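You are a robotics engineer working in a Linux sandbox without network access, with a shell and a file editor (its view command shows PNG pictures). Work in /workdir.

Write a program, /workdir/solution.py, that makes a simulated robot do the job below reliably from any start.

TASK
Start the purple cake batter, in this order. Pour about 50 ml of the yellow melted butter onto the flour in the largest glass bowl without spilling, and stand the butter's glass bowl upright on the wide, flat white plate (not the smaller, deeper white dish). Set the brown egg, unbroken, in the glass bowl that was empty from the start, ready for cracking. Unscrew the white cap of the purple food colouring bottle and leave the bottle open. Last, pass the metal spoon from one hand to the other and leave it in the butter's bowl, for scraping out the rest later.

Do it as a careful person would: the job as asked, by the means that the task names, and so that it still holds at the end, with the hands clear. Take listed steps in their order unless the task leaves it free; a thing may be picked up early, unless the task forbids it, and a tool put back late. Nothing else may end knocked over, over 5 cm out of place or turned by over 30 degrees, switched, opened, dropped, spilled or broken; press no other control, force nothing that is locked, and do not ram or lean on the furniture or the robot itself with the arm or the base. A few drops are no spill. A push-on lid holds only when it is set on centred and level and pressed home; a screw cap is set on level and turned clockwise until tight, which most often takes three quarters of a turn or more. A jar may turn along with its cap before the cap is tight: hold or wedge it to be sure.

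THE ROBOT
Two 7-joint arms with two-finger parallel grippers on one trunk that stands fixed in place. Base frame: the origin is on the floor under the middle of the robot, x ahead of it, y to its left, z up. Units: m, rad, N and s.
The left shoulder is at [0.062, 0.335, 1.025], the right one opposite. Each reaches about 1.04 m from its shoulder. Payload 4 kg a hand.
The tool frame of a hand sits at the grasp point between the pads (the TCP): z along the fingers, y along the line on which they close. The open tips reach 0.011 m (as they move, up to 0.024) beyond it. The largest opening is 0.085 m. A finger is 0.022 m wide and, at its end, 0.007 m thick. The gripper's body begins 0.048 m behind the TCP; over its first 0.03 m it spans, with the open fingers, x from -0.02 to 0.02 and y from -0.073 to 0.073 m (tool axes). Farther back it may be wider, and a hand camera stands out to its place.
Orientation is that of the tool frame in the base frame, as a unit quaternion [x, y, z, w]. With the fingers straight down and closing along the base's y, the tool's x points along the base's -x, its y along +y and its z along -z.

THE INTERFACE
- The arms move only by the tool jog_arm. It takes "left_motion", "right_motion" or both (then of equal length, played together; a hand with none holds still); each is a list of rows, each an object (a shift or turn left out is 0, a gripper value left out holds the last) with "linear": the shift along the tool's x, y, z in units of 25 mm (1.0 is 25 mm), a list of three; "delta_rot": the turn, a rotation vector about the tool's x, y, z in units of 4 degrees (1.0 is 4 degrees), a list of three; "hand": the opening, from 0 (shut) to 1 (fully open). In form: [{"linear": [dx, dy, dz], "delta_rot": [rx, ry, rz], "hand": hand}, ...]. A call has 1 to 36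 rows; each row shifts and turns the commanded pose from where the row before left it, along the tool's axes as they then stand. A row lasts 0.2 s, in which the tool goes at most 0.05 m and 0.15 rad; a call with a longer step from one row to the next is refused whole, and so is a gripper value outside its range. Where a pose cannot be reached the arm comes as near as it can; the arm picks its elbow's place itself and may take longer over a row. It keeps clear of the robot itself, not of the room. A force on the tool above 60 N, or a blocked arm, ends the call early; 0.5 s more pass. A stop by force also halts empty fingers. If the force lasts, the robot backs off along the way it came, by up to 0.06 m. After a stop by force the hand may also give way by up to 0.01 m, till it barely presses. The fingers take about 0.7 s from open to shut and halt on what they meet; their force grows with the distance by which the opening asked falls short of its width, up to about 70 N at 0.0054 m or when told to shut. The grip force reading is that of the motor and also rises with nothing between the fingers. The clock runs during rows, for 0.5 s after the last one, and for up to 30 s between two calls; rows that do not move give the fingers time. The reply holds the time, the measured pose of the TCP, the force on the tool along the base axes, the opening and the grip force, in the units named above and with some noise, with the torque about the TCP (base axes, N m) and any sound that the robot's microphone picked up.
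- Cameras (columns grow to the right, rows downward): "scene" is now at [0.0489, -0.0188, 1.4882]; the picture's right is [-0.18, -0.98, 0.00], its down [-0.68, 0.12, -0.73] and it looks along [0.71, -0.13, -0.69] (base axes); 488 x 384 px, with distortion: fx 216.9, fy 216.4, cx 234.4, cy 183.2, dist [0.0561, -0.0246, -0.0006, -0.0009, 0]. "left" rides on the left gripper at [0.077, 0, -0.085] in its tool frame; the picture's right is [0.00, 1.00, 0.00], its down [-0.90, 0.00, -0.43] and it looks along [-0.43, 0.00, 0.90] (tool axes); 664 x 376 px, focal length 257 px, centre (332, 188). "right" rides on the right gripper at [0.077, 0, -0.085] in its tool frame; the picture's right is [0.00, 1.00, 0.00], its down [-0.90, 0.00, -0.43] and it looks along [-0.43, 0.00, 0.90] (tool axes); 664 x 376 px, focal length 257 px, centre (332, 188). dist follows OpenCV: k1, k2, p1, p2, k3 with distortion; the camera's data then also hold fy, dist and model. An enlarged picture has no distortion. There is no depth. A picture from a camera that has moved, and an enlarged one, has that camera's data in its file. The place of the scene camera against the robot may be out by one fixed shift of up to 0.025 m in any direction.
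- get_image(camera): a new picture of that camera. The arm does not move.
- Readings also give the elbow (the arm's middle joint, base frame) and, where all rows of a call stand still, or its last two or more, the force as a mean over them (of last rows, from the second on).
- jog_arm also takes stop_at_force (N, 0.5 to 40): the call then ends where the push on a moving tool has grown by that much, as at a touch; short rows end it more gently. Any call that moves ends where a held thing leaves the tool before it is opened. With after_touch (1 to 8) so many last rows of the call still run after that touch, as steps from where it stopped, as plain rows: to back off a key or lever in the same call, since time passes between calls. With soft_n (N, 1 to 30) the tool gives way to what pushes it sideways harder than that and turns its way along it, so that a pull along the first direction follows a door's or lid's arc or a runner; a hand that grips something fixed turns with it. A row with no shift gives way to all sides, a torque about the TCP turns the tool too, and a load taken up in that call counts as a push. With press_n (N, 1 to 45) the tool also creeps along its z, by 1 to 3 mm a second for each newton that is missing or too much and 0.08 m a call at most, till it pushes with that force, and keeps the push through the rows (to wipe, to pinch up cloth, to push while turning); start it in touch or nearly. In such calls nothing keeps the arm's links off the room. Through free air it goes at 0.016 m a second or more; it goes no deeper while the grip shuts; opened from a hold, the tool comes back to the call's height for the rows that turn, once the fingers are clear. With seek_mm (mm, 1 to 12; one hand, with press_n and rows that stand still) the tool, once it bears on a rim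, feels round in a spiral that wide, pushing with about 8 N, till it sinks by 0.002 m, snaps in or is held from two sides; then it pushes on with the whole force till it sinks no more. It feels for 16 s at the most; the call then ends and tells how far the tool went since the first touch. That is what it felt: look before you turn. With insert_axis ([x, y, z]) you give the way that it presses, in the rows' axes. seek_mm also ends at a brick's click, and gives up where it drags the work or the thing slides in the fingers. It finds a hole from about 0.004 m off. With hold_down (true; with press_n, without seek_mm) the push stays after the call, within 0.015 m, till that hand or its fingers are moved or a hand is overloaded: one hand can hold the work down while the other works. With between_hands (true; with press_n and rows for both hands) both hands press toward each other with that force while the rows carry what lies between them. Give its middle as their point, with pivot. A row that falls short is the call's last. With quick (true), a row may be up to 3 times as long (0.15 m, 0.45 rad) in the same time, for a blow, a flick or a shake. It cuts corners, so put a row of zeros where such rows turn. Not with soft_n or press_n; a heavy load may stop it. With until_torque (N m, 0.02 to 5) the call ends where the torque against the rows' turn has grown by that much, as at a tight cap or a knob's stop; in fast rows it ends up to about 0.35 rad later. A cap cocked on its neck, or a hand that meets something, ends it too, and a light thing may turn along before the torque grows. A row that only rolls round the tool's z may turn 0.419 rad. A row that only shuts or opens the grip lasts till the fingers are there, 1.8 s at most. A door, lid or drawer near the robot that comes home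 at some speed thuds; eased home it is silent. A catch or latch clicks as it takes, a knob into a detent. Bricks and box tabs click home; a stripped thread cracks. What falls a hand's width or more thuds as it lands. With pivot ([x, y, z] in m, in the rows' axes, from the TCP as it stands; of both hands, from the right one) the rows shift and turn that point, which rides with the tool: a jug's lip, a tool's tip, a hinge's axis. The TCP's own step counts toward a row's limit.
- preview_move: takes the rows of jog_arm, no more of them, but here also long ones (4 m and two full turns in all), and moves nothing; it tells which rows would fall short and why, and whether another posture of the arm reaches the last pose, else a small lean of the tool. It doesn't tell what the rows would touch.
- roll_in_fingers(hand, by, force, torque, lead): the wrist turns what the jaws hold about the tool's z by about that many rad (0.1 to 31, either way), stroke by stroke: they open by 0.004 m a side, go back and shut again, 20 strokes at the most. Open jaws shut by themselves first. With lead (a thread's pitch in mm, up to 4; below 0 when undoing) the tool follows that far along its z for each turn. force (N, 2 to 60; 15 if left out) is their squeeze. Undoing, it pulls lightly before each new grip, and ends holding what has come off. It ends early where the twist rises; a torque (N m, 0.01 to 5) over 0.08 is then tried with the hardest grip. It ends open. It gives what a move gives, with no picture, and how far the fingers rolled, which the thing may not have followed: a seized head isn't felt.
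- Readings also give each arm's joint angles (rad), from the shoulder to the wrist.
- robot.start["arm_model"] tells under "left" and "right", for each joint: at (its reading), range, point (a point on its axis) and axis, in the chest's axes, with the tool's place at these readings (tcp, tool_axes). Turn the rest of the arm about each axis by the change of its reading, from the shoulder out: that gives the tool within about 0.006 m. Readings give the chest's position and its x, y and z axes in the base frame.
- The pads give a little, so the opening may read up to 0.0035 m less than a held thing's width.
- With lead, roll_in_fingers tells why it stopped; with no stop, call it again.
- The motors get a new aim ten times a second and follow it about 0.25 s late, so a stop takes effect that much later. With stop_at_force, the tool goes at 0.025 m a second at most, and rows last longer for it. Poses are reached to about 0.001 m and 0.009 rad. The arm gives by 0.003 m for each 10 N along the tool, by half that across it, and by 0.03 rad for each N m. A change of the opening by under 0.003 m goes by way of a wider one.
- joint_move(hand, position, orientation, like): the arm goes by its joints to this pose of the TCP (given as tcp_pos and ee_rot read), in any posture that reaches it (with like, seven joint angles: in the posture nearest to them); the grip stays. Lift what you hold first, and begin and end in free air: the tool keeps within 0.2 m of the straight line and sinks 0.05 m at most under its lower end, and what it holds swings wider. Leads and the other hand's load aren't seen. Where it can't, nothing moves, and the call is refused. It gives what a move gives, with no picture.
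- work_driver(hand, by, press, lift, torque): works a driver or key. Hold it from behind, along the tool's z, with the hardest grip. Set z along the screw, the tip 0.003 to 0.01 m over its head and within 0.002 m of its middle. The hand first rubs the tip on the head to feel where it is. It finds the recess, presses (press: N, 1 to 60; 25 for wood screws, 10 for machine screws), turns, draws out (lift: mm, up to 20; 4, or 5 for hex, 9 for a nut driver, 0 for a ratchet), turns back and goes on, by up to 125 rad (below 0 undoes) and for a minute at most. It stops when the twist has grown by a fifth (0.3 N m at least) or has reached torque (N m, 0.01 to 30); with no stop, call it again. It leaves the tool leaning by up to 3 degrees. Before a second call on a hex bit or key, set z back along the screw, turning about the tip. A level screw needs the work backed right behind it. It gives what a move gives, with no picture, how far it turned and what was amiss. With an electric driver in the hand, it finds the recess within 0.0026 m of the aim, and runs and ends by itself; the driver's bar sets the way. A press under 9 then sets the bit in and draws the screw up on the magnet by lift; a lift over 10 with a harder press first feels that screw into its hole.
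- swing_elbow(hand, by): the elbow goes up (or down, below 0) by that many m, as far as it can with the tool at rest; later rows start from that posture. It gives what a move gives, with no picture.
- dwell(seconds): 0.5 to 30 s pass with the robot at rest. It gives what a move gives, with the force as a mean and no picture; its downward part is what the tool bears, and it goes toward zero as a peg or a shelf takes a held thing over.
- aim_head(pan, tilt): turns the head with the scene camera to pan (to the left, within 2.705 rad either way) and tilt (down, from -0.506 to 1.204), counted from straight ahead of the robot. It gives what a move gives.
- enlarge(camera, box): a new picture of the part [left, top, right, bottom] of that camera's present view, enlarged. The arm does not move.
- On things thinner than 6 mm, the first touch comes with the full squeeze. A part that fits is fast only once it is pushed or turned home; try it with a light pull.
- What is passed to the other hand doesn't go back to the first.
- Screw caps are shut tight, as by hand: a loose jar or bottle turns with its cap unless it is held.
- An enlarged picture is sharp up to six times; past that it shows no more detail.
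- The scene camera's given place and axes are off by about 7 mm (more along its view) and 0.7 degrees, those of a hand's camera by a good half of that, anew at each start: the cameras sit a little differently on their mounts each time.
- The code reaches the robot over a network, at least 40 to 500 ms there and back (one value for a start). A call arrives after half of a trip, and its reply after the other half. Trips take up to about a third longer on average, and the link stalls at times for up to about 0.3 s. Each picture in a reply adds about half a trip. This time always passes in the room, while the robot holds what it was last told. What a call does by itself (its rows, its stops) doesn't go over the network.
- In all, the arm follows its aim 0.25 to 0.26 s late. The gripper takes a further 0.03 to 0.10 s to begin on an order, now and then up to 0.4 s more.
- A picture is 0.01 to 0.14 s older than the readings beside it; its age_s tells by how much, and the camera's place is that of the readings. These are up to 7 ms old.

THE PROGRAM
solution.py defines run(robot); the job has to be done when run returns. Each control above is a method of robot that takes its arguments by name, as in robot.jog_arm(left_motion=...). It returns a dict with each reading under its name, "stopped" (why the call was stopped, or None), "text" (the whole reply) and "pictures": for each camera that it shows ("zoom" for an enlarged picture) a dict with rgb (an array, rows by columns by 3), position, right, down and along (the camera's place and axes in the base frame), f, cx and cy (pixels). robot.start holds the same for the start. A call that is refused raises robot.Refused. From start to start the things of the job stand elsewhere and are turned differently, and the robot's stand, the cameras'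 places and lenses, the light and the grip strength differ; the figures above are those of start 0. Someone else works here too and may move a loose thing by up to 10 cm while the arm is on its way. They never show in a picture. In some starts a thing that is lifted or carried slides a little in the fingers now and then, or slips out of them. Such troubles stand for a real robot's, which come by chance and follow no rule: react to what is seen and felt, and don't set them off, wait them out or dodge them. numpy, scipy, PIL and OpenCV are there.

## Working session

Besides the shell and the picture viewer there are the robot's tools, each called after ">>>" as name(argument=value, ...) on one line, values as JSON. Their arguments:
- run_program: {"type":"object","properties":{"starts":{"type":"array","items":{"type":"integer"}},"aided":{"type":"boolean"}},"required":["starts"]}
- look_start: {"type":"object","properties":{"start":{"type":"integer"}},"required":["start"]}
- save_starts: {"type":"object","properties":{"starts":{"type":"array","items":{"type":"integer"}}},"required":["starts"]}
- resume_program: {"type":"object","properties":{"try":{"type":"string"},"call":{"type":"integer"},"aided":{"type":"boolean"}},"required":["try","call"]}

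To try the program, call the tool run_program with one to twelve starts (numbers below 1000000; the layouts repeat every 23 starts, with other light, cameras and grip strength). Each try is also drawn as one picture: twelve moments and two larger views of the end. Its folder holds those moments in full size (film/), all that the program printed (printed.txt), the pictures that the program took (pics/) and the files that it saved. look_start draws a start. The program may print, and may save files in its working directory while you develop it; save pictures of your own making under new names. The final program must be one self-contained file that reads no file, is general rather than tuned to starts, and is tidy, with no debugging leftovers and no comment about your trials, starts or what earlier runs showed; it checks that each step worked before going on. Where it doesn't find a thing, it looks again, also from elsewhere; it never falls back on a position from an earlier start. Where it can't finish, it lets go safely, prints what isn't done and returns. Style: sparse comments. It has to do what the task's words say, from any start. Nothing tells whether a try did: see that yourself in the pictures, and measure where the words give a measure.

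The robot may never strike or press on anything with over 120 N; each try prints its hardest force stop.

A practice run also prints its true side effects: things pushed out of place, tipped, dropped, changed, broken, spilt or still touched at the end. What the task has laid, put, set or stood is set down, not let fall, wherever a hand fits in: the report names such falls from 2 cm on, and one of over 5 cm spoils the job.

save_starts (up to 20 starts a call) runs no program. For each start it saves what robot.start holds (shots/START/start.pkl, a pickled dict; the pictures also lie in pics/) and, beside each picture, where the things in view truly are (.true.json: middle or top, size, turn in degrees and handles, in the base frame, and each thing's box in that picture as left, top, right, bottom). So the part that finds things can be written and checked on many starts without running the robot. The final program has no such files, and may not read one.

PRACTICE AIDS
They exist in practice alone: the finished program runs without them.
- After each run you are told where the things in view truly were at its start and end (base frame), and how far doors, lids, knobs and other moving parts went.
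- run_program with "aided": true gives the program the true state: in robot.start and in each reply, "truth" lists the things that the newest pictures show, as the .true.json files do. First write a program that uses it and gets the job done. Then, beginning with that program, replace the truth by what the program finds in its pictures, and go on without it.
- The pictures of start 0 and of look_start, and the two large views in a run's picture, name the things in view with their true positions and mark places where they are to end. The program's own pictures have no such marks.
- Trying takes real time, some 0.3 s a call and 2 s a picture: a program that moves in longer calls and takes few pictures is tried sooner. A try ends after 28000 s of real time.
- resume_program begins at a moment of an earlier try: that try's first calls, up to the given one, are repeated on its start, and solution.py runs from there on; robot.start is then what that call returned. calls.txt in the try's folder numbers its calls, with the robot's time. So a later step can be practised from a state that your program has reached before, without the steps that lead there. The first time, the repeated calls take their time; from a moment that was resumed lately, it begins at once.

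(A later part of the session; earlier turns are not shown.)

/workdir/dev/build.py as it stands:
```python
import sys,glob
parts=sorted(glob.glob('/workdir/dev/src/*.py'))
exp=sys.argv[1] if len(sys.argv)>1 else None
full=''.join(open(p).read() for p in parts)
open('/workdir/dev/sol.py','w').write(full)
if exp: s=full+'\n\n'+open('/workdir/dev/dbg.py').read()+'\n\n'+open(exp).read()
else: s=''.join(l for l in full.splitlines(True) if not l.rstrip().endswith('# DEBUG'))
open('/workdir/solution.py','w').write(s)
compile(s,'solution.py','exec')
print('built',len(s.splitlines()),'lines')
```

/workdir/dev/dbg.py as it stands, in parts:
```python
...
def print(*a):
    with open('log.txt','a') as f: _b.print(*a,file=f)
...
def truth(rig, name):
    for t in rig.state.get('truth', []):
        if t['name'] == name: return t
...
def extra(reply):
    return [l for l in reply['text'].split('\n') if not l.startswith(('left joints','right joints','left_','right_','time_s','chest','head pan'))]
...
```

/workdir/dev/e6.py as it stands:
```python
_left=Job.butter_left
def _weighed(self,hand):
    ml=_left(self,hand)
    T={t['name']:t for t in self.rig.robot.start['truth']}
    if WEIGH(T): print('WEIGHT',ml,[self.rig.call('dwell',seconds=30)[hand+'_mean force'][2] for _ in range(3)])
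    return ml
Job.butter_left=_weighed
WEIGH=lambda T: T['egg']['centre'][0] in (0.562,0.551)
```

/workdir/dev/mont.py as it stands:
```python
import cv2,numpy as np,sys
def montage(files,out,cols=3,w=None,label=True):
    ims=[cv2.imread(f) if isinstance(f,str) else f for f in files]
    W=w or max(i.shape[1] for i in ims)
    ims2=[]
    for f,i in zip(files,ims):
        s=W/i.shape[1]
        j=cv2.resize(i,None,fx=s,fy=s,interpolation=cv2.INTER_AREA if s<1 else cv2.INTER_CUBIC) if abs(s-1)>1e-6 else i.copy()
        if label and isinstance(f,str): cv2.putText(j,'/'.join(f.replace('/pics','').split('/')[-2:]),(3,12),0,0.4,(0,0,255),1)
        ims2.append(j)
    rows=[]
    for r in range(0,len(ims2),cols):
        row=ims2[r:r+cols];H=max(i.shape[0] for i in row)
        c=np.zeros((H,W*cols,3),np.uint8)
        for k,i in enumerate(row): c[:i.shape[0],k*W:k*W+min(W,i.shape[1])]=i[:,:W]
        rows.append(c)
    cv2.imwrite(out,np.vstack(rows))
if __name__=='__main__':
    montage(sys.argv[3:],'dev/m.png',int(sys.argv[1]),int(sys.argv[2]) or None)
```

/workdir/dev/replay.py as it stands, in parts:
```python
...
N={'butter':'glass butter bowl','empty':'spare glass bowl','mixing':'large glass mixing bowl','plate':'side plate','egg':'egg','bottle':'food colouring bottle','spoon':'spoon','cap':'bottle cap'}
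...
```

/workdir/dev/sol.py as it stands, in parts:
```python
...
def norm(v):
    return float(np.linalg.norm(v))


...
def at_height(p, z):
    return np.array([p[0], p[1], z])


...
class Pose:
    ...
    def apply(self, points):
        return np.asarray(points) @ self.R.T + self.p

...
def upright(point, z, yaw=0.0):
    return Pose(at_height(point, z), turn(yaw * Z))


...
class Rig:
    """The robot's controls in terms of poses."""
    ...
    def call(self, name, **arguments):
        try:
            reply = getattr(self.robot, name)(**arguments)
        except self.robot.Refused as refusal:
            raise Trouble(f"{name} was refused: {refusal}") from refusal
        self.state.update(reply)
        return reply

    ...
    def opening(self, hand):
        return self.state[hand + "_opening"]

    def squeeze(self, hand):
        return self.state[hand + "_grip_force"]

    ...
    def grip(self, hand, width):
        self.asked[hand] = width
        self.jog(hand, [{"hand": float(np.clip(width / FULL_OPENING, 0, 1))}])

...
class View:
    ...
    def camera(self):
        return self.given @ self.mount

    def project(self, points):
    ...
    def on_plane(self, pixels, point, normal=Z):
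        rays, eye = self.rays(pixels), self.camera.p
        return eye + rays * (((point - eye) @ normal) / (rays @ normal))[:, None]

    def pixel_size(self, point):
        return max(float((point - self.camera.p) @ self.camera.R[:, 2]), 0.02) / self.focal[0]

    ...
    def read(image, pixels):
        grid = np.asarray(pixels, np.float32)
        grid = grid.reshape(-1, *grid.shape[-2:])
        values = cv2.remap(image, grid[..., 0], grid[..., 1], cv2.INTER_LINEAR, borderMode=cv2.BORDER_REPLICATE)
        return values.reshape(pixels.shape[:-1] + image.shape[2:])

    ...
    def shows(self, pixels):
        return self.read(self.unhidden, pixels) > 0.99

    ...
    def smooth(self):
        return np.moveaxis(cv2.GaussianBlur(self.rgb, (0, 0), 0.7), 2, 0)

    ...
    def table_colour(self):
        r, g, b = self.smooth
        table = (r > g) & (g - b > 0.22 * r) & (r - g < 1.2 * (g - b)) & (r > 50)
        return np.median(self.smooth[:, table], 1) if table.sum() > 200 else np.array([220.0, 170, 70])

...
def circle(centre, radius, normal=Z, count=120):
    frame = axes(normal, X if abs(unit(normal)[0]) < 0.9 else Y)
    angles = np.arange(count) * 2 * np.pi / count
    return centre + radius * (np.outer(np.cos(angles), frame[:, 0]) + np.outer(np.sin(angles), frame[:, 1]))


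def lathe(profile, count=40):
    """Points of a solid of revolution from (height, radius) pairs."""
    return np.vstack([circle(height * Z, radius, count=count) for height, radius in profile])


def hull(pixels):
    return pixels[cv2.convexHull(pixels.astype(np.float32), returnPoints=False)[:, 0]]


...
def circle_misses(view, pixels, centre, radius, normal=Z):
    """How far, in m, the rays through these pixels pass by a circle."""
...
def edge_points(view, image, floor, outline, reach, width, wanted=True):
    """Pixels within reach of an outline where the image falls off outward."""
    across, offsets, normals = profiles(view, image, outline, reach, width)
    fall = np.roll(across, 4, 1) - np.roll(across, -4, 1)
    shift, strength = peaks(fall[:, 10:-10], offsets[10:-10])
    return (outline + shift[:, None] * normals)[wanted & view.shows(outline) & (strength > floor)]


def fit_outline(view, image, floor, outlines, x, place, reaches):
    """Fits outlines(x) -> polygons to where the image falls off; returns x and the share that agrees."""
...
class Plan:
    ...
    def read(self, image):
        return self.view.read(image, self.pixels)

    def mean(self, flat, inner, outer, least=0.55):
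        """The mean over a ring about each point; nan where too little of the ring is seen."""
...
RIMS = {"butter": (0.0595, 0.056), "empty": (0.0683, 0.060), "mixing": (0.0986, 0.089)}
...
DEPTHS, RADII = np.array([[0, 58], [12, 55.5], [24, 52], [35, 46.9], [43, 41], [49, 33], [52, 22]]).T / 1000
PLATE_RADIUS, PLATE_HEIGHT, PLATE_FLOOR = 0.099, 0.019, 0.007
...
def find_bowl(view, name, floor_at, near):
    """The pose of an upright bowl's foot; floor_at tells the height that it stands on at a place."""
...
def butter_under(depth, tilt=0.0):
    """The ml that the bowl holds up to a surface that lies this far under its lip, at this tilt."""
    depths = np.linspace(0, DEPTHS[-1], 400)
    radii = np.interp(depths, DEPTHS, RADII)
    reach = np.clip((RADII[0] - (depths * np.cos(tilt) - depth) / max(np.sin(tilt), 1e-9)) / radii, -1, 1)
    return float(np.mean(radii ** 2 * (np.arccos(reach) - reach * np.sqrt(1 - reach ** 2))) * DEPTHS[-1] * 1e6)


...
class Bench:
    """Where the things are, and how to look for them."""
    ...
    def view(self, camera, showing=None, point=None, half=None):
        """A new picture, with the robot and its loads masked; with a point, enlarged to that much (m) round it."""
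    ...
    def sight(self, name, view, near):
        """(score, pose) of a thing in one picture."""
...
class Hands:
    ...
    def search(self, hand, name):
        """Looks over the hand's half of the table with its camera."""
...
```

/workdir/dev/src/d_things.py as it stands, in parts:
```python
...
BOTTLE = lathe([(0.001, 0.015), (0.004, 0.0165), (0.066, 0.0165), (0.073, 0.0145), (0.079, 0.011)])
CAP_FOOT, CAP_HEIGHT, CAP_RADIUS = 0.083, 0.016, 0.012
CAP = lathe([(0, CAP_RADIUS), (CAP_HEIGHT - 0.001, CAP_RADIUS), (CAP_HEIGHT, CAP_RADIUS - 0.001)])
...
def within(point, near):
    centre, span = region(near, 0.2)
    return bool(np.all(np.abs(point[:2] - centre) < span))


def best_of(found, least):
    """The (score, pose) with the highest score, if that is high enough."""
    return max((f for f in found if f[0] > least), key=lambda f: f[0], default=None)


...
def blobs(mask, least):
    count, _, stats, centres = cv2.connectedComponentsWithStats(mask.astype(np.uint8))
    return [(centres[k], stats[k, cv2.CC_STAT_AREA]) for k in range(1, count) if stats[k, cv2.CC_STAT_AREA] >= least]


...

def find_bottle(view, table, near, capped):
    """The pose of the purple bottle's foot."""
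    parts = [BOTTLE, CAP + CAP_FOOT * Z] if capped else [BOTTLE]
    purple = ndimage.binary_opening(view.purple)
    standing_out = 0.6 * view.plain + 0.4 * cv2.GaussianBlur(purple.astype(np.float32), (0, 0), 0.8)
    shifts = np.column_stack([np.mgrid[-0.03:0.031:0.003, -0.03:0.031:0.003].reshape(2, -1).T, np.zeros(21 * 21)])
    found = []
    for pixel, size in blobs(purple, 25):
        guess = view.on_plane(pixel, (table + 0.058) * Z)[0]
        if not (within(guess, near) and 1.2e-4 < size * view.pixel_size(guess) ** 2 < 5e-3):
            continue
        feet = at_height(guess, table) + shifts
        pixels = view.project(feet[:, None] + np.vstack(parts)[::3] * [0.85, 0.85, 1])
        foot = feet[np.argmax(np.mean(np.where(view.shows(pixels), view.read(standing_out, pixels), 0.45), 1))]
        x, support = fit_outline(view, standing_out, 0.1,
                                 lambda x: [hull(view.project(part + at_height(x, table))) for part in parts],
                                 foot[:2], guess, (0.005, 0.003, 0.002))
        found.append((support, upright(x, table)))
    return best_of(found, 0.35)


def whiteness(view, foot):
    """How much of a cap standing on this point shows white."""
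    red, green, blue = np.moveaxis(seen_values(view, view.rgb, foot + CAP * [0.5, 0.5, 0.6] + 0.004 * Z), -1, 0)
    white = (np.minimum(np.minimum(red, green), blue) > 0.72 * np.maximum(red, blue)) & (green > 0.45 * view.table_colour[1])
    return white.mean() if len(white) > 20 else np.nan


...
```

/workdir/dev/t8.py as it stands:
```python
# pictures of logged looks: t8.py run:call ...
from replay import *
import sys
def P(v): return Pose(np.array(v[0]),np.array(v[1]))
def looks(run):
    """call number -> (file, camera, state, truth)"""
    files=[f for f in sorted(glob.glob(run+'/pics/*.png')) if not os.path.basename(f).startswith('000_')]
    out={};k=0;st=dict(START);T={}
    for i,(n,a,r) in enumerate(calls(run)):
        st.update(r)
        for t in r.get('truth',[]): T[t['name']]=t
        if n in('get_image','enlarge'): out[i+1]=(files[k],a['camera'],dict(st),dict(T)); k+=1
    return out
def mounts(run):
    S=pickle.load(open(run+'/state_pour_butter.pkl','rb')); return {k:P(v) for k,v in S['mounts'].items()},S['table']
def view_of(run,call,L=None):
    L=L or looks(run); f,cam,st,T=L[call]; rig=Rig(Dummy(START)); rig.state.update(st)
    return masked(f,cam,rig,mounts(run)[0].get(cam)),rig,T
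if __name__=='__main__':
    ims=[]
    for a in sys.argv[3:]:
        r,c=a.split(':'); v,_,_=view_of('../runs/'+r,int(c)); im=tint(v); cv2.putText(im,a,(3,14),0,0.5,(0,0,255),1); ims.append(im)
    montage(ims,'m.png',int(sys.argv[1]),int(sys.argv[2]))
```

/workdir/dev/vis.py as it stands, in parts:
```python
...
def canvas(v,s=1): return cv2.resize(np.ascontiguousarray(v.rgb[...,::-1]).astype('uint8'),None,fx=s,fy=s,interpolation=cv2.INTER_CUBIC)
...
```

View /workdir/dev/m.png

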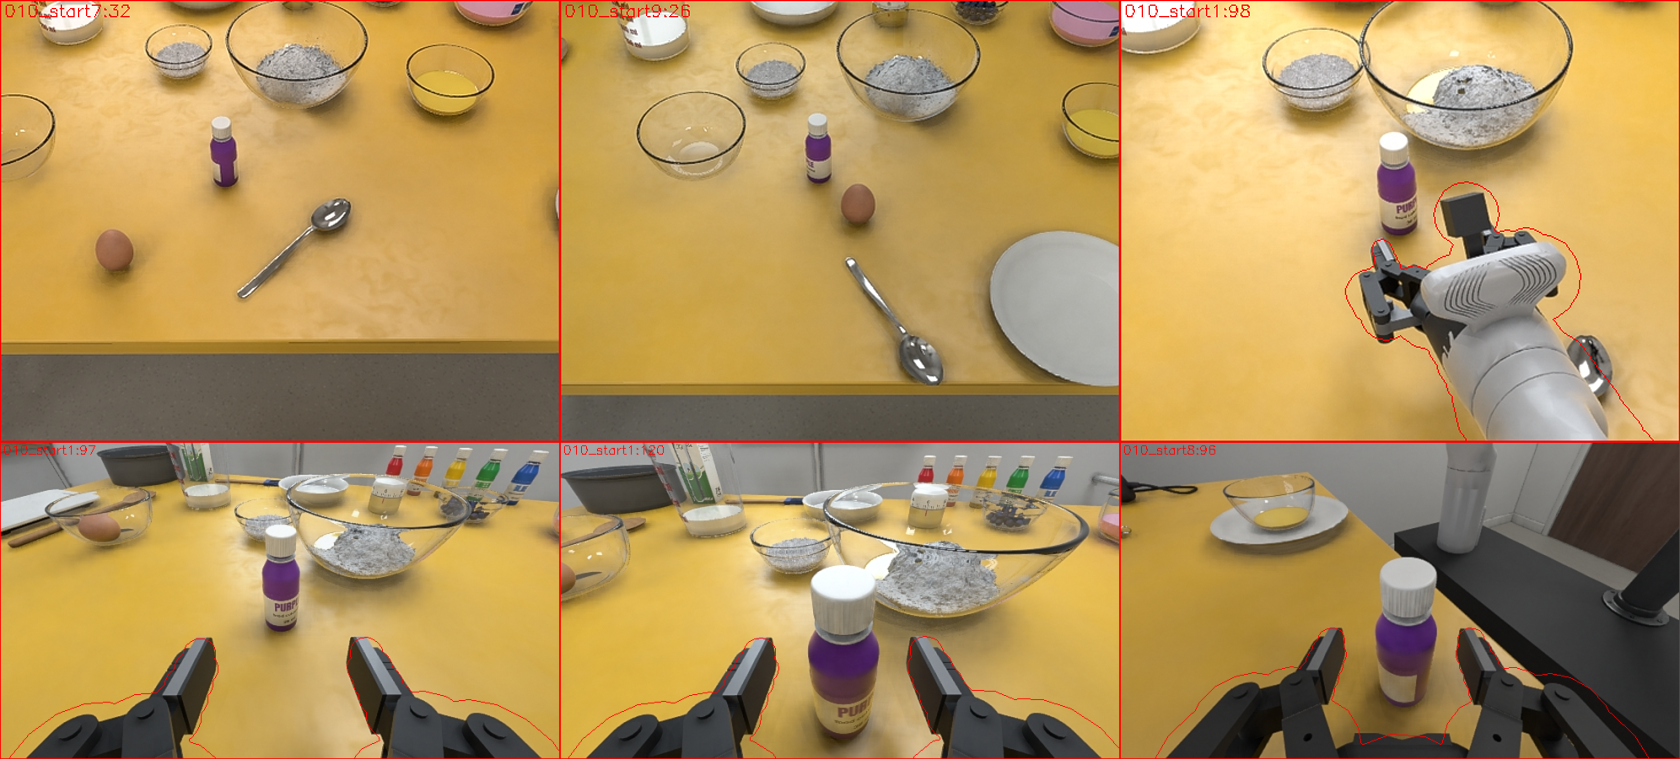

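```bash
cd /workdir/dev; python3 - <<'EOF'
def sub(f,a,b):
    s=open('src/'+f).read(); assert s.count(a)==1,(f,a,s.count(a)); open('src/'+f,'w').write(s.replace(a,b))
def between(f,a,b,new):
    s=open('src/'+f).read(); i=s.index(a); j=s.index(b,i); open('src/'+f,'w').write(s[:i]+new+s[j:])
between('d_things.py','def find_bottle','def whiteness','''def find_bottle(view, table, near, capped):
    """The pose of the purple bottle's foot."""
    parts = [BOTTLE, CAP + CAP_FOOT * Z] if capped else [BOTTLE]
    mask = ndimage.binary_opening(view.purple)
    purple = cv2.GaussianBlur(mask.astype(np.float32), (0, 0), 0.8)
    standing_out = 0.6 * view.plain + 0.4 * purple
    shifts = np.column_stack([np.mgrid[-0.036:0.037:0.003, -0.036:0.037:0.003].reshape(2, -1).T, np.zeros(25 * 25)])

    def covered(image, feet, points):
        pixels = view.project(feet[:, None] + points * [0.85, 0.85, 1])
        return np.mean(np.where(view.shows(pixels), view.read(image, pixels), 0.45), 1)

    found = []
    for pixel, size in blobs(mask, 25):
        guess = view.on_plane(pixel, (table + 0.058) * Z)[0]
        if not (within(guess, near) and 1.2e-4 < size * view.pixel_size(guess) ** 2 < 5e-3):
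            continue
        feet = at_height(guess, table) + shifts
        foot = feet[np.argmax(covered(purple, feet, OVER_LABEL) + covered(standing_out, feet, np.vstack(parts)[::3]))]
        x, support = fit_outline(view, standing_out, 0.1,
                                 lambda x: [hull(view.project(part + at_height(x, table))) for part in parts],
                                 foot[:2], guess, (0.005, 0.003, 0.002))
        found.append((support, upright(x, table)))
    return best_of(found, 0.35)


''')
sub('d_things.py','CAP_FOOT, CAP_HEIGHT','OVER_LABEL = lathe([(0.053, 0.0165), (0.061, 0.0165), (0.069, 0.0155), (0.075, 0.013)], 16)\nCAP_FOOT, CAP_HEIGHT')
EOF
python3 build.py e6.py
cat > t9.py <<'EOF'
# regression over logged looks: t9.py name runs...
from t8 import *
import re
name=sys.argv[1]; errs=[]; miss=[]
for run in sys.argv[2:]:
    L=looks(run); M,table=mounts(run); capped=True; step=''
    for l in open(run+'/log.txt'):
        if l.startswith('==='): step=l.split()[1]
        if step=='lay_cap': capped=False
        m=re.search(r'pic(\d+) note (\w+) (\w+) (True|False)',l)
        if not m or m.group(2)!=name: continue
        c=int(m.group(1)); cs=[c-2,c-1,c] if step=='survey' and m.group(3)=='scene' else [c]
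        cs=[k for k in cs if k in L]
        if not cs: continue
        best=None
        for k in cs:
            v,rig,T=view_of(run,k,L); t=T[N[name]]; b=Bench(rig); b.table=table; b.capped=capped
            if step not in('survey','pour_butter','stand_bowl') or name=='butter' and step=='stand_bowl': b.at['plate']=upright(T['side plate']['centre'],table)
            near=None if step=='survey' else at_height(np.array(t['centre'])+[0.01,0.01,0],t['centre'][2] if name=='egg' else table)
            r=b.sight(name,v,near)
            if r and (best is None or r[0]>best[0]): best=r
        if best is None: miss.append(f'{run[8:]}:{c}'); continue
        e=1000*norm((best[1].p-t['centre'])[:2]); errs.append((e,best[0]))
        if e>4 : print(f'{run[8:]}:{c}',m.group(3),step,'err %.1f score %.2f'%(e,best[0]))
errs=np.array(errs); print(len(errs),'err pct',np.percentile(errs[:,0],[50,90,100]).round(1),'score pct',np.percentile(errs[:,1],[0,10,50]).round(2),'missed',' '.join(miss))
EOF
time python3 t9.py bottle ../runs/010_*
```

```text
built 1797 lines
93 err pct [1.  1.7 2.2] score pct [0.35 0.48 0.72] missed 010_start1:113 010_start7:35 010_start9:29
real	0m12.769s
user	0m12.570s
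sys	0m0.368s
```

```bash
cd /workdir/dev; cat > t10.py <<'EOF'
from t8 import *
import sol
ims=[]
for a in sys.argv[1:]:
    r,c=a.split(':'); run='../runs/'+r; v,rig,T=view_of(run,int(c)); M,table=mounts(run); t=np.array(T[N['bottle']]['centre'])
    old=sol.best_of; sol.best_of=lambda f,l: old(f,-1)
    res=find_bottle(v,table,at_height(t,table),True); sol.best_of=old
    print(a,res and (round(res[0],2),np.round(1000*(res[1].p-t)[:2],1)))
    s=4; im=canvas(v,s); P0=res[1].p if res else at_height(t,table)
    pl=cv2.cvtColor(cv2.resize((np.clip(0.6*v.plain+0.4*v.purple,0,1)*255).astype('uint8'),None,fx=s,fy=s,interpolation=cv2.INTER_CUBIC),cv2.COLOR_GRAY2BGR)
    u=((v.project(P0+0.05*Z)+0.5)*s).astype(int); h=int(0.062/v.pixel_size(P0+0.05*Z)*s)
    for I in (im,pl):
        for part in (BOTTLE,CAP+CAP_FOOT*Z): cv2.polylines(I,[((hull(v.project(part+P0))+0.5)*s-0.5).round().astype(np.int32)],True,(0,0,255),1)
        ims.append(I[max(0,u[1]-h):u[1]+h,max(0,u[0]-h//2):u[0]+h//2])
montage(ims,'m.png',8,220)
EOF
python3 t10.py 010_start1:113 010_start7:32 010_start9:26 010_start1:97
```

```text
010_start1:113 (np.float64(0.29), array([28.6,  2.5]))
010_start7:32 (np.float64(0.55), array([0.3, 0.4]))
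010_start9:26 (np.float64(0.47), array([ 0.3, -0.1]))
010_start1:97 (np.float64(0.35), array([0.7, 0.6]))
```

View /workdir/dev/m.png

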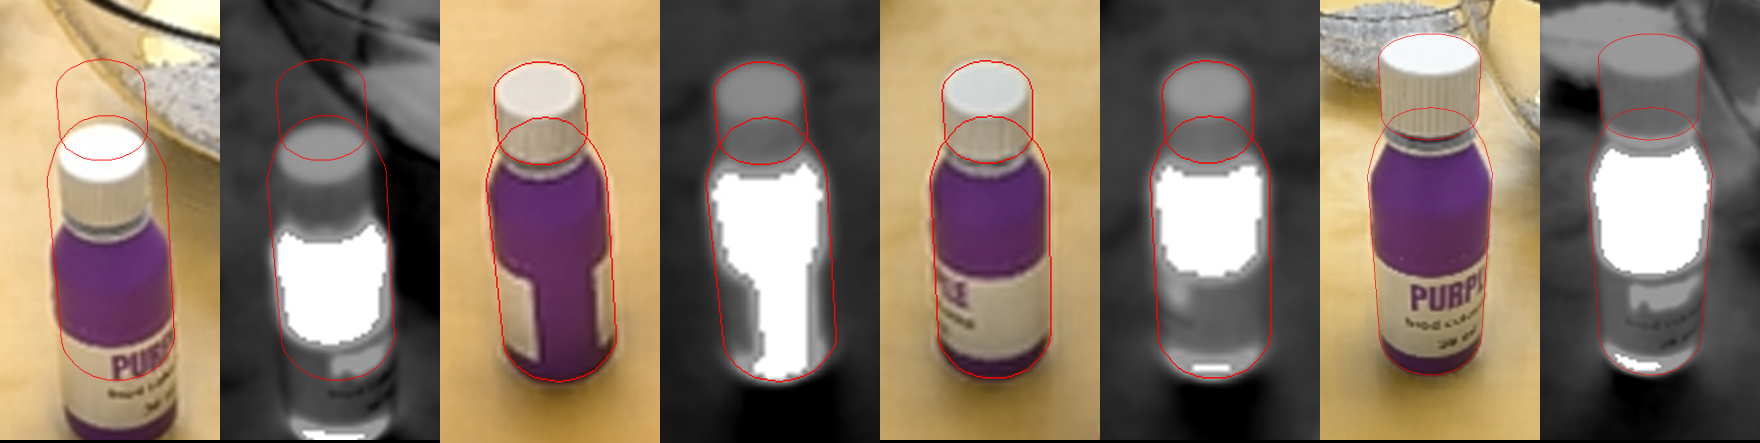

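```bash
cd /workdir/dev; python3 - <<'EOF'
def sub(f,a,b):
    s=open('src/'+f).read(); assert s.count(a)==1,(f,a,s.count(a)); open('src/'+f,'w').write(s.replace(a,b))
sub('d_things.py','''    purple = cv2.GaussianBlur(mask.astype(np.float32), (0, 0), 0.8)
    standing_out = 0.6 * view.plain + 0.4 * purple
''','''    darkness = np.clip(1 - view.smooth[1] / view.table_colour[1], 0, 1).astype(np.float32)
    purple = darkness * ndimage.binary_dilation(mask, iterations=4)
    standing_out = 0.6 * view.plain + 0.4 * purple
''')
sub('d_things.py','''        foot = feet[np.argmax(covered(purple, feet, OVER_LABEL) + covered(standing_out, feet, np.vstack(parts)[::3]))]
''','''        facing = OVER_LABEL[OVER_LABEL[:, :2] @ (view.camera.p - guess)[:2] > 0]
        foot = feet[np.argmax(covered(purple, feet, facing) + covered(standing_out, feet, np.vstack(parts)[::3]))]
''')
sub('d_things.py','lathe([(0.053, 0.0165), (0.061, 0.0165), (0.069, 0.0155), (0.075, 0.013)], 16)','lathe([(0.044, 0.0165), (0.054, 0.0165), (0.064, 0.0165), (0.074, 0.014)], 24)')
EOF
python3 build.py e6.py; python3 t9.py bottle ../runs/010_* ../runs/009_start[23]; python3 t10.py 010_start1:113 010_start7:32 010_start9:26 010_start1:97
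```

```text
built 1799 lines
108 err pct [1.  2.  3.3] score pct [0.42 0.56 0.74] missed 010_start7:35 010_start9:29
010_start1:113 (np.float64(0.65), array([1.7, 0.3]))
010_start7:32 (np.float64(0.59), array([0.2, 0.5]))
010_start9:26 (np.float64(0.58), array([0.4, 0.2]))
010_start1:97 (np.float64(0.49), array([0.7, 0.4]))
```

```bash
cd /workdir/dev; python3 t7.py 010_start9 010_start6 010_start5 010_start2 010_start10 010_start26 2>&1 | cut -c1-150
```

```text
start9/pics/057_zoom.png tilt 1.0 0 x [ 1.4  0.8 36.8] r 45.6 61 75 ml 69.5 cam [ 33. -87. 134.]
start9/pics/072_zoom.png tilt 0.2 0 x [ 1.8  1.9 46. ] r 37.1 66 84 ml 19.1 cam [ 66. -64. 141.]
start6/pics/052_zoom.png tilt 2.0 2 x [ 0.7 -0.1 35.9] r 46.2 62 77 ml 75.5 cam [ 63. -72. 142.]
start6/pics/067_zoom.png tilt 0.3 0 x [ 0.3 -0.  44.2] r 39.4 78 81 ml 26.8 cam [ 83. -51. 150.]
start5/pics/053_zoom.png tilt 1.9 1 x [-0.6 -0.5 34.8] r 47.0 71 71 ml 82.6 cam [ 38. -77. 143.]
start5/pics/068_zoom.png tilt 0.8 1 x [ 0.2 -0.5 42.8] r 41.1 69 71 ml 34.1 cam [ 47. -71. 152.]
start2/pics/053_zoom.png tilt 1.5 2 x [ 1.   0.4 35.7] r 46.4 53 72 ml 77.2 cam [ 35. -83. 147.]
start2/pics/068_zoom.png tilt 0.5 1 x [ 0.8  0.1 43.7] r 40.0 48 70 ml 29.4 cam [ 36. -82. 155.]
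tart10/pics/052_zoom.png tilt 1.8 1 x [-0.4 -0.3 35. ] r 46.9 58 76 ml 81.7 cam [ 44. -81. 138.]
tart10/pics/067_zoom.png tilt 0.6 1 x [-0.2 -0.4 42.6] r 41.3 60 79 ml 35.5 cam [ 36. -82. 147.]
tart26/pics/053_zoom.png tilt 0.7 1 x [ 0.5  0.1 35.4] r 46.6 50 70 ml 79.0 cam [ 40. -77. 145.]
tart26/pics/068_zoom.png tilt 0.3 1 x [ 1.4  2.3 44.2] r 39.4 47 70 ml 26.8 cam [ 43. -78. 153.]
```

View /workdir/dev/m.png

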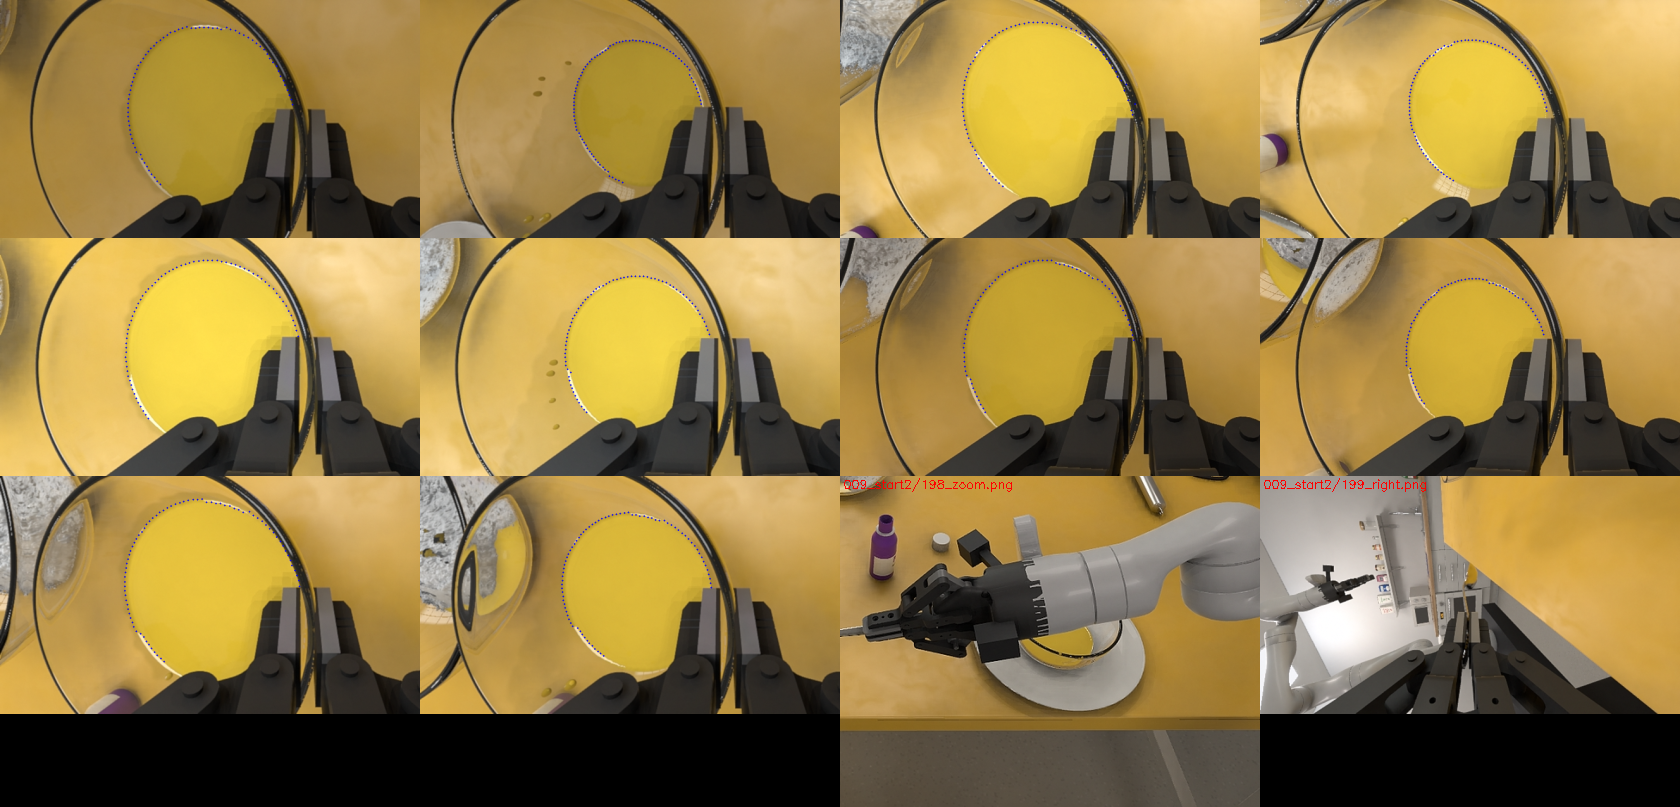

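```bash
cd /workdir/dev; cat > t11.py <<'EOF'
from t8 import *
import re
def gauge(view,bowl,free):
    rim = bowl.apply(RIMS["butter"][1] * Z)
    def surface(x, wider=0.0): return rim + x * [1, 1, -1], np.interp(x[2], DEPTHS, RADII) + wider
    def contrast(x):
        inner, outer = (view.project(circle(*surface(x, wider))) for wider in (-0.0012, 0.0012))
        return np.mean(np.clip(view.read(view.red, outer) - view.read(view.red, inner), 0, 0.08) * view.shows(outer))
    x = max(np.outer(np.arange(0.02, DEPTHS[-1], 0.0003), Z), key=contrast)
    scale = view.pixel_size(surface(x)[0])
    for reach in (0.004, 0.002):
        outline = view.project(circle(*surface(x)))
        pixels = edge_points(view, -view.red, 0.025, outline, reach / scale, max(0.0004 / scale, 1))
        if len(pixels) < 30: return None
        fit = least_squares(lambda v: np.append(circle_misses(view, pixels, *surface(v)),(0 if free else 30)*v[:2]), x, loss="cauchy" , f_scale=reach / 8)
        x = fit.x
    return butter_under(x[2])
for run in sys.argv[1:]:
    L=looks(run); M,table=mounts(run); step=''; out=[]
    for l in open(run+'/log.txt'):
        if l.startswith('==='): step=l.split()[1]
        if l.startswith('BUTTER'): out.append('held %.0f'%float(l.split()[1])); break
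        m=re.search(r'pic(\d+) note butter (\w+) True',l)
        if m and step=='pour_butter':
            v,rig,T=view_of(run,int(m.group(1)),L)
            if rig.opening('right')<0.01: continue
            r=find_bowl(v,'butter',lambda p:table,at_height(T[N['butter']]['centre'],table))
            out.append('%s %s/%s'%(m.group(2)[0],*['%.0f'%(gauge(v,r[1],f) or 0) for f in (True,False)]))
    print(run[8:],' | '.join(out))
EOF
python3 t11.py ../runs/010_* ../runs/009_*
```

```text
010_start1 s 76/78 | r 79/80 | r 81/81 | r 80/80 | held 80
010_start10 s 86/78 | r 80/79 | r 81/81 | r 79/78 | held 82
010_start11 s 87/79 | r 80/80 | r 82/82 | r 81/81 | held 80
010_start2 s 83/79 | r 81/80 | r 80/80 | r 80/80 | held 76
010_start23 s 87/78 | r 81/81 | r 81/81 | r 81/81 | held 80
010_start26 s 87/78 | r 81/81 | r 80/80 | r 79/80 | held 78
010_start4 s 84/78 | r 81/81 | r 80/80 | r 79/78 | held 77
010_start5 s 81/78 | r 79/80 | r 81/81 | r 81/81 | held 83
010_start6 s 85/79 | r 82/82 | r 82/81 | r 80/78 | held 73
010_start7 s 87/79 | r 78/80 | r 81/81 | r 80/80 | held 82
010_start8 s 83/78 | r 81/81 | r 81/81 | r 79/79 | held 78
010_start9 s 88/78 | r 82/79 | r 82/82 | r 82/80 | held 69Traceback (most recent call last):
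  File "/workdir/dev/t11.py", line 19, in <module>
    L=looks(run); M,table=mounts(run); step=''; out=[]
                          ~~~~~~^^^^^
  File "/workdir/dev/t8.py", line 15, in mounts
    S=pickle.load(open(run+'/state_pour_butter.pkl','rb')); return {k:P(v) for k,v in S['mounts'].items()},S['table']
                  ~~~~^^^^^^^^^^^^^^^^^^^^^^^^^^^^^^^^^^^
FileNotFoundError: [Errno 2] No such file or directory: '../runs/009_start0/state_pour_butter.pkl'
```

```bash
cd /workdir/dev; python3 - <<'EOF'
s=open('t11.py').read(); s=s[:s.index('for run in sys.argv')]
s+='''
for run in sys.argv[1:]:
    L=looks(run); M,table=mounts(run); step=''; out=[]
    for l in open(run+'/log.txt'):
        if l.startswith('==='): step=l.split()[1]
        if l.startswith('BUTTER'): out.append('held %.0f'%float(l.split()[1]))
        m=re.search(r'pic(\\d+) note (butter|spoon) (\\w+) True',l)
        if m and (step=='stand_bowl' and m.group(2)=='butter' or step=='pass_spoon' and m.group(2)=='spoon' and m.group(3)=='scene' and 0):
            v,rig,T=view_of(run,int(m.group(1)),L)
            if rig.opening('right')<0.01: continue
            r=find_bowl(v,'butter',lambda p:table+PLATE_FLOOR,at_height(T[N['butter']]['centre'],table))
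            if r: out.append('%s %s/%s'%(m.group(3)[0],*['%.0f'%(gauge(v,r[1],f) or 0) for f in (True,False)]))
    c=max(k for k in L if L[k][1]=='scene'); v,rig,T=view_of(run,c,L)
    r=find_bowl(v,'butter',lambda p:table+PLATE_FLOOR,at_height(T[N['butter']]['centre'],table))
    if r: out.append('end %s/%s'%tuple('%.0f'%(gauge(v,r[1],f) or 0) for f in (True,False)))
    print(run[8:],' | '.join(out))
'''
open('t12.py','w').write(s)
EOF
python3 t12.py ../runs/010_*; python3 - <<'EOF'
import glob,sys
sys.path.insert(0,'/workdir/dev')
from mont import montage
montage([sorted(glob.glob(d+'/pics/*zoom.png'))[-1] for d in sorted(glob.glob('/workdir/runs/010_*'))],'/workdir/dev/m.png',4,400)
EOF
```

```text
010_start1 held 80 | held 35 | r 32/32 | end 37/34
010_start10 held 82 | held 36 | r 31/31 | end 38/36
010_start11 held 80 | held 29 | r 30/30 | end 33/32
010_start2 held 76 | held 29 | r 29/29 | end 33/32
010_start23 held 80 | held 33 | r 31/31 | end 36/33
010_start26 held 78 | held 27 | r 31/31 | end 36/33
010_start4 held 77 | held 30 | r 29/29 | end 31/31
010_start5 held 83 | held 34 | r 32/32 | end 40/37
010_start6 held 73 | held 27 | r 25/25 | end 29/29
010_start7 held 82 | held 32 | r 33/33 | end 40/36
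010_start8 held 78 | held 30 | r 29/29 | end 34/33
010_start9 held 69 | held 19 | r 23/23 | end 27/26
```

View /workdir/dev/m.png

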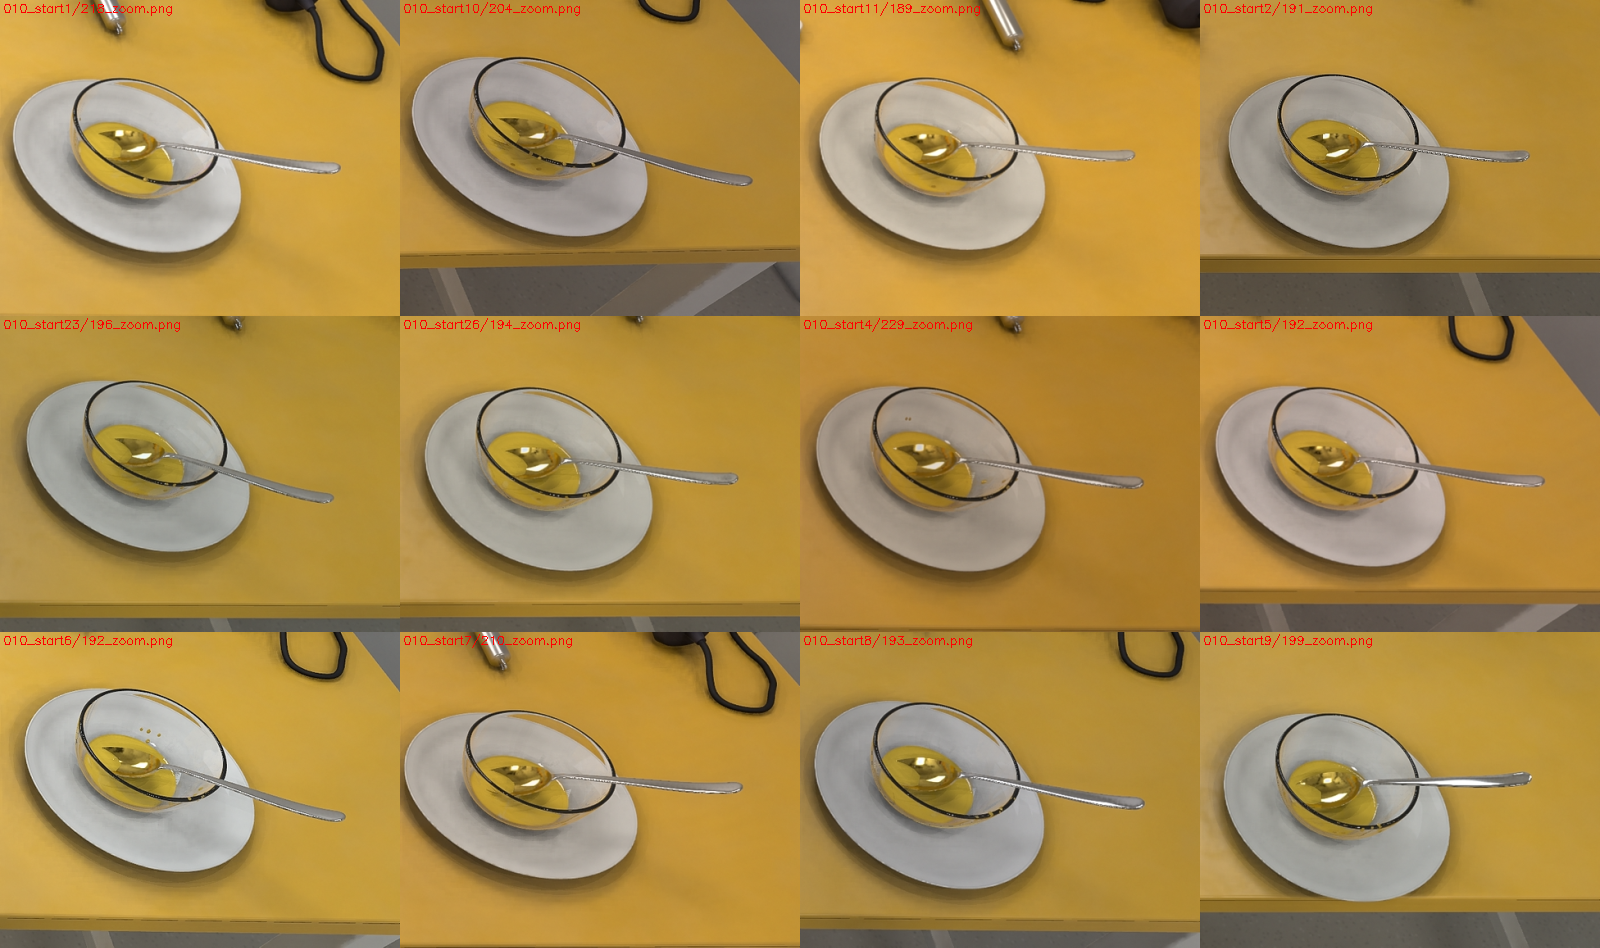

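```bash
cd /workdir/dev; cat > e7.py <<'EOF'
def run(robot):
    rig=Rig.__new__(Rig); rig.robot=robot; rig.state=dict(robot.start); rig.asked={}
    for w in (0.0393,0.0388,0.0383,0.0378,0.0373,0.0368,0.036,0.035):
        rig.grip('left',w); r=rig.call('dwell',seconds=1.5)
        print(w,rig.opening('left'),rig.squeeze('left'),extra(r),truth(rig,'egg'))
        rig.call('get_image',camera='left')
EOF
python3 build.py e7.py
```

```text
built 1797 lines
```

>>> resume_program(try="010_start4", call=107, aided=true)

```text
start 4: the program ran to its end; ended at 214 s after 24 calls; force stops 0; side effects: egg is still touched; picture: runs/011_start4/film.png
truly, at the start (base frame, m): glass butter bowl middle [0.688, -0.314, 0.878], turned 53.0 degrees; large glass mixing bowl middle [0.72, -0.079, 0.895], turned 84.0 degrees; side plate middle [0.44, -0.371, 0.86], turned -169.0 degrees; egg middle [0.328, 0.066, 0.878], turned 102.0 degrees; spare glass bowl middle [0.608, 0.333, 0.88], turned 4.0 degrees; food colouring bottle middle [0.574, -0.13, 0.898], turned -41.0 degrees; spoon middle [0.479, -0.022, 0.859], turned 112.0 degrees; bottle cap middle [0.574, -0.13, 0.941], turned -41.0 degrees
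truly, at the end (base frame, m): glass butter bowl middle [0.444, -0.371, 0.885], turned 93.0 degrees; large glass mixing bowl middle [0.72, -0.079, 0.895], turned 84.0 degrees; side plate middle [0.44, -0.371, 0.86], turned -169.0 degrees; egg middle [0.356, 0.092, 0.87], turned 130.0 degrees; spare glass bowl middle [0.608, 0.333, 0.88], turned 4.0 degrees; food colouring bottle middle [0.574, -0.13, 0.898], turned -41.0 degrees; spoon middle [0.479, -0.022, 0.859], turned 112.0 degrees; bottle cap middle [0.574, -0.13, 0.941], turned -41.0 degrees; glass sugar bowl middle [0.786, 0.103, 0.872], turned -90.0 degrees
truly, parts that move: kitchen scale tare button slides from 0 (shut) to 2 (open) mm: -0 at the start, -0 to -0 on the way, -0 at the end; fast button slides from 0 (shut) to 3 (open) mm: -0 at the start, -0 to -0 on the way, -0 at the end; slow button slides from 0 (shut) to 3 (open) mm: -0 at the start, -0 to -0 on the way, -0 at the end; kitchen timer dial turns from 0 (shut) to 355 (open) degrees: 0 at the start, 0 to 0 on the way, 0 at the end
```

```bash
cd /workdir; cut -c1-330 runs/011_start4/log.txt | sed -E 's/q=\[[^]]*\] //' | grep -v "grip\]"
```

```text
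0.0393 0.041 11.5 [] {'name': 'egg', 'centre': [0.356, 0.092, 0.87], 'size': [0.043, 0.043, 0.057], 'yaw': 130.0, 'tilt': 89, 'foot_top_z': [0.84, 0.9]}
0.0388 0.041 11.5 [] {'name': 'egg', 'centre': [0.356, 0.092, 0.87], 'size': [0.043, 0.043, 0.057], 'yaw': 130.0, 'tilt': 89, 'foot_top_z': [0.84, 0.9]}
0.0383 0.041 18.8 [] {'name': 'egg', 'centre': [0.356, 0.092, 0.87], 'size': [0.043, 0.043, 0.057], 'yaw': 130.0, 'tilt': 89, 'foot_top_z': [0.84, 0.9]}
0.0378 0.041 18.3 [] {'name': 'egg', 'centre': [0.356, 0.092, 0.87], 'size': [0.043, 0.043, 0.057], 'yaw': 130.0, 'tilt': 89, 'foot_top_z': [0.84, 0.9]}
0.0373 0.041 25.4 [] {'name': 'egg', 'centre': [0.356, 0.092, 0.87], 'size': [0.043, 0.043, 0.057], 'yaw': 130.0, 'tilt': 89, 'foot_top_z': [0.84, 0.9]}
0.0368 0.041 26.2 [] {'name': 'egg', 'centre': [0.356, 0.092, 0.87], 'size': [0.043, 0.043, 0.057], 'yaw': 130.0, 'tilt': 89, 'foot_top_z': [0.84, 0.9]}
0.036 0.041 32.6 [] {'name': 'egg', 'centre': [0.356, 0.092, 0.87], 'size': [0.043, 0.043, 0.057], 'yaw': 130.0, 'tilt': 89, 'foot_top_z': [0.84, 0.9]}
0.035 0.041 39.0 [] {'name': 'egg', 'centre': [0.356, 0.092, 0.87], 'size': [0.043, 0.043, 0.057], 'yaw': 130.0, 'tilt': 89, 'foot_top_z': [0.84, 0.9]}
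```

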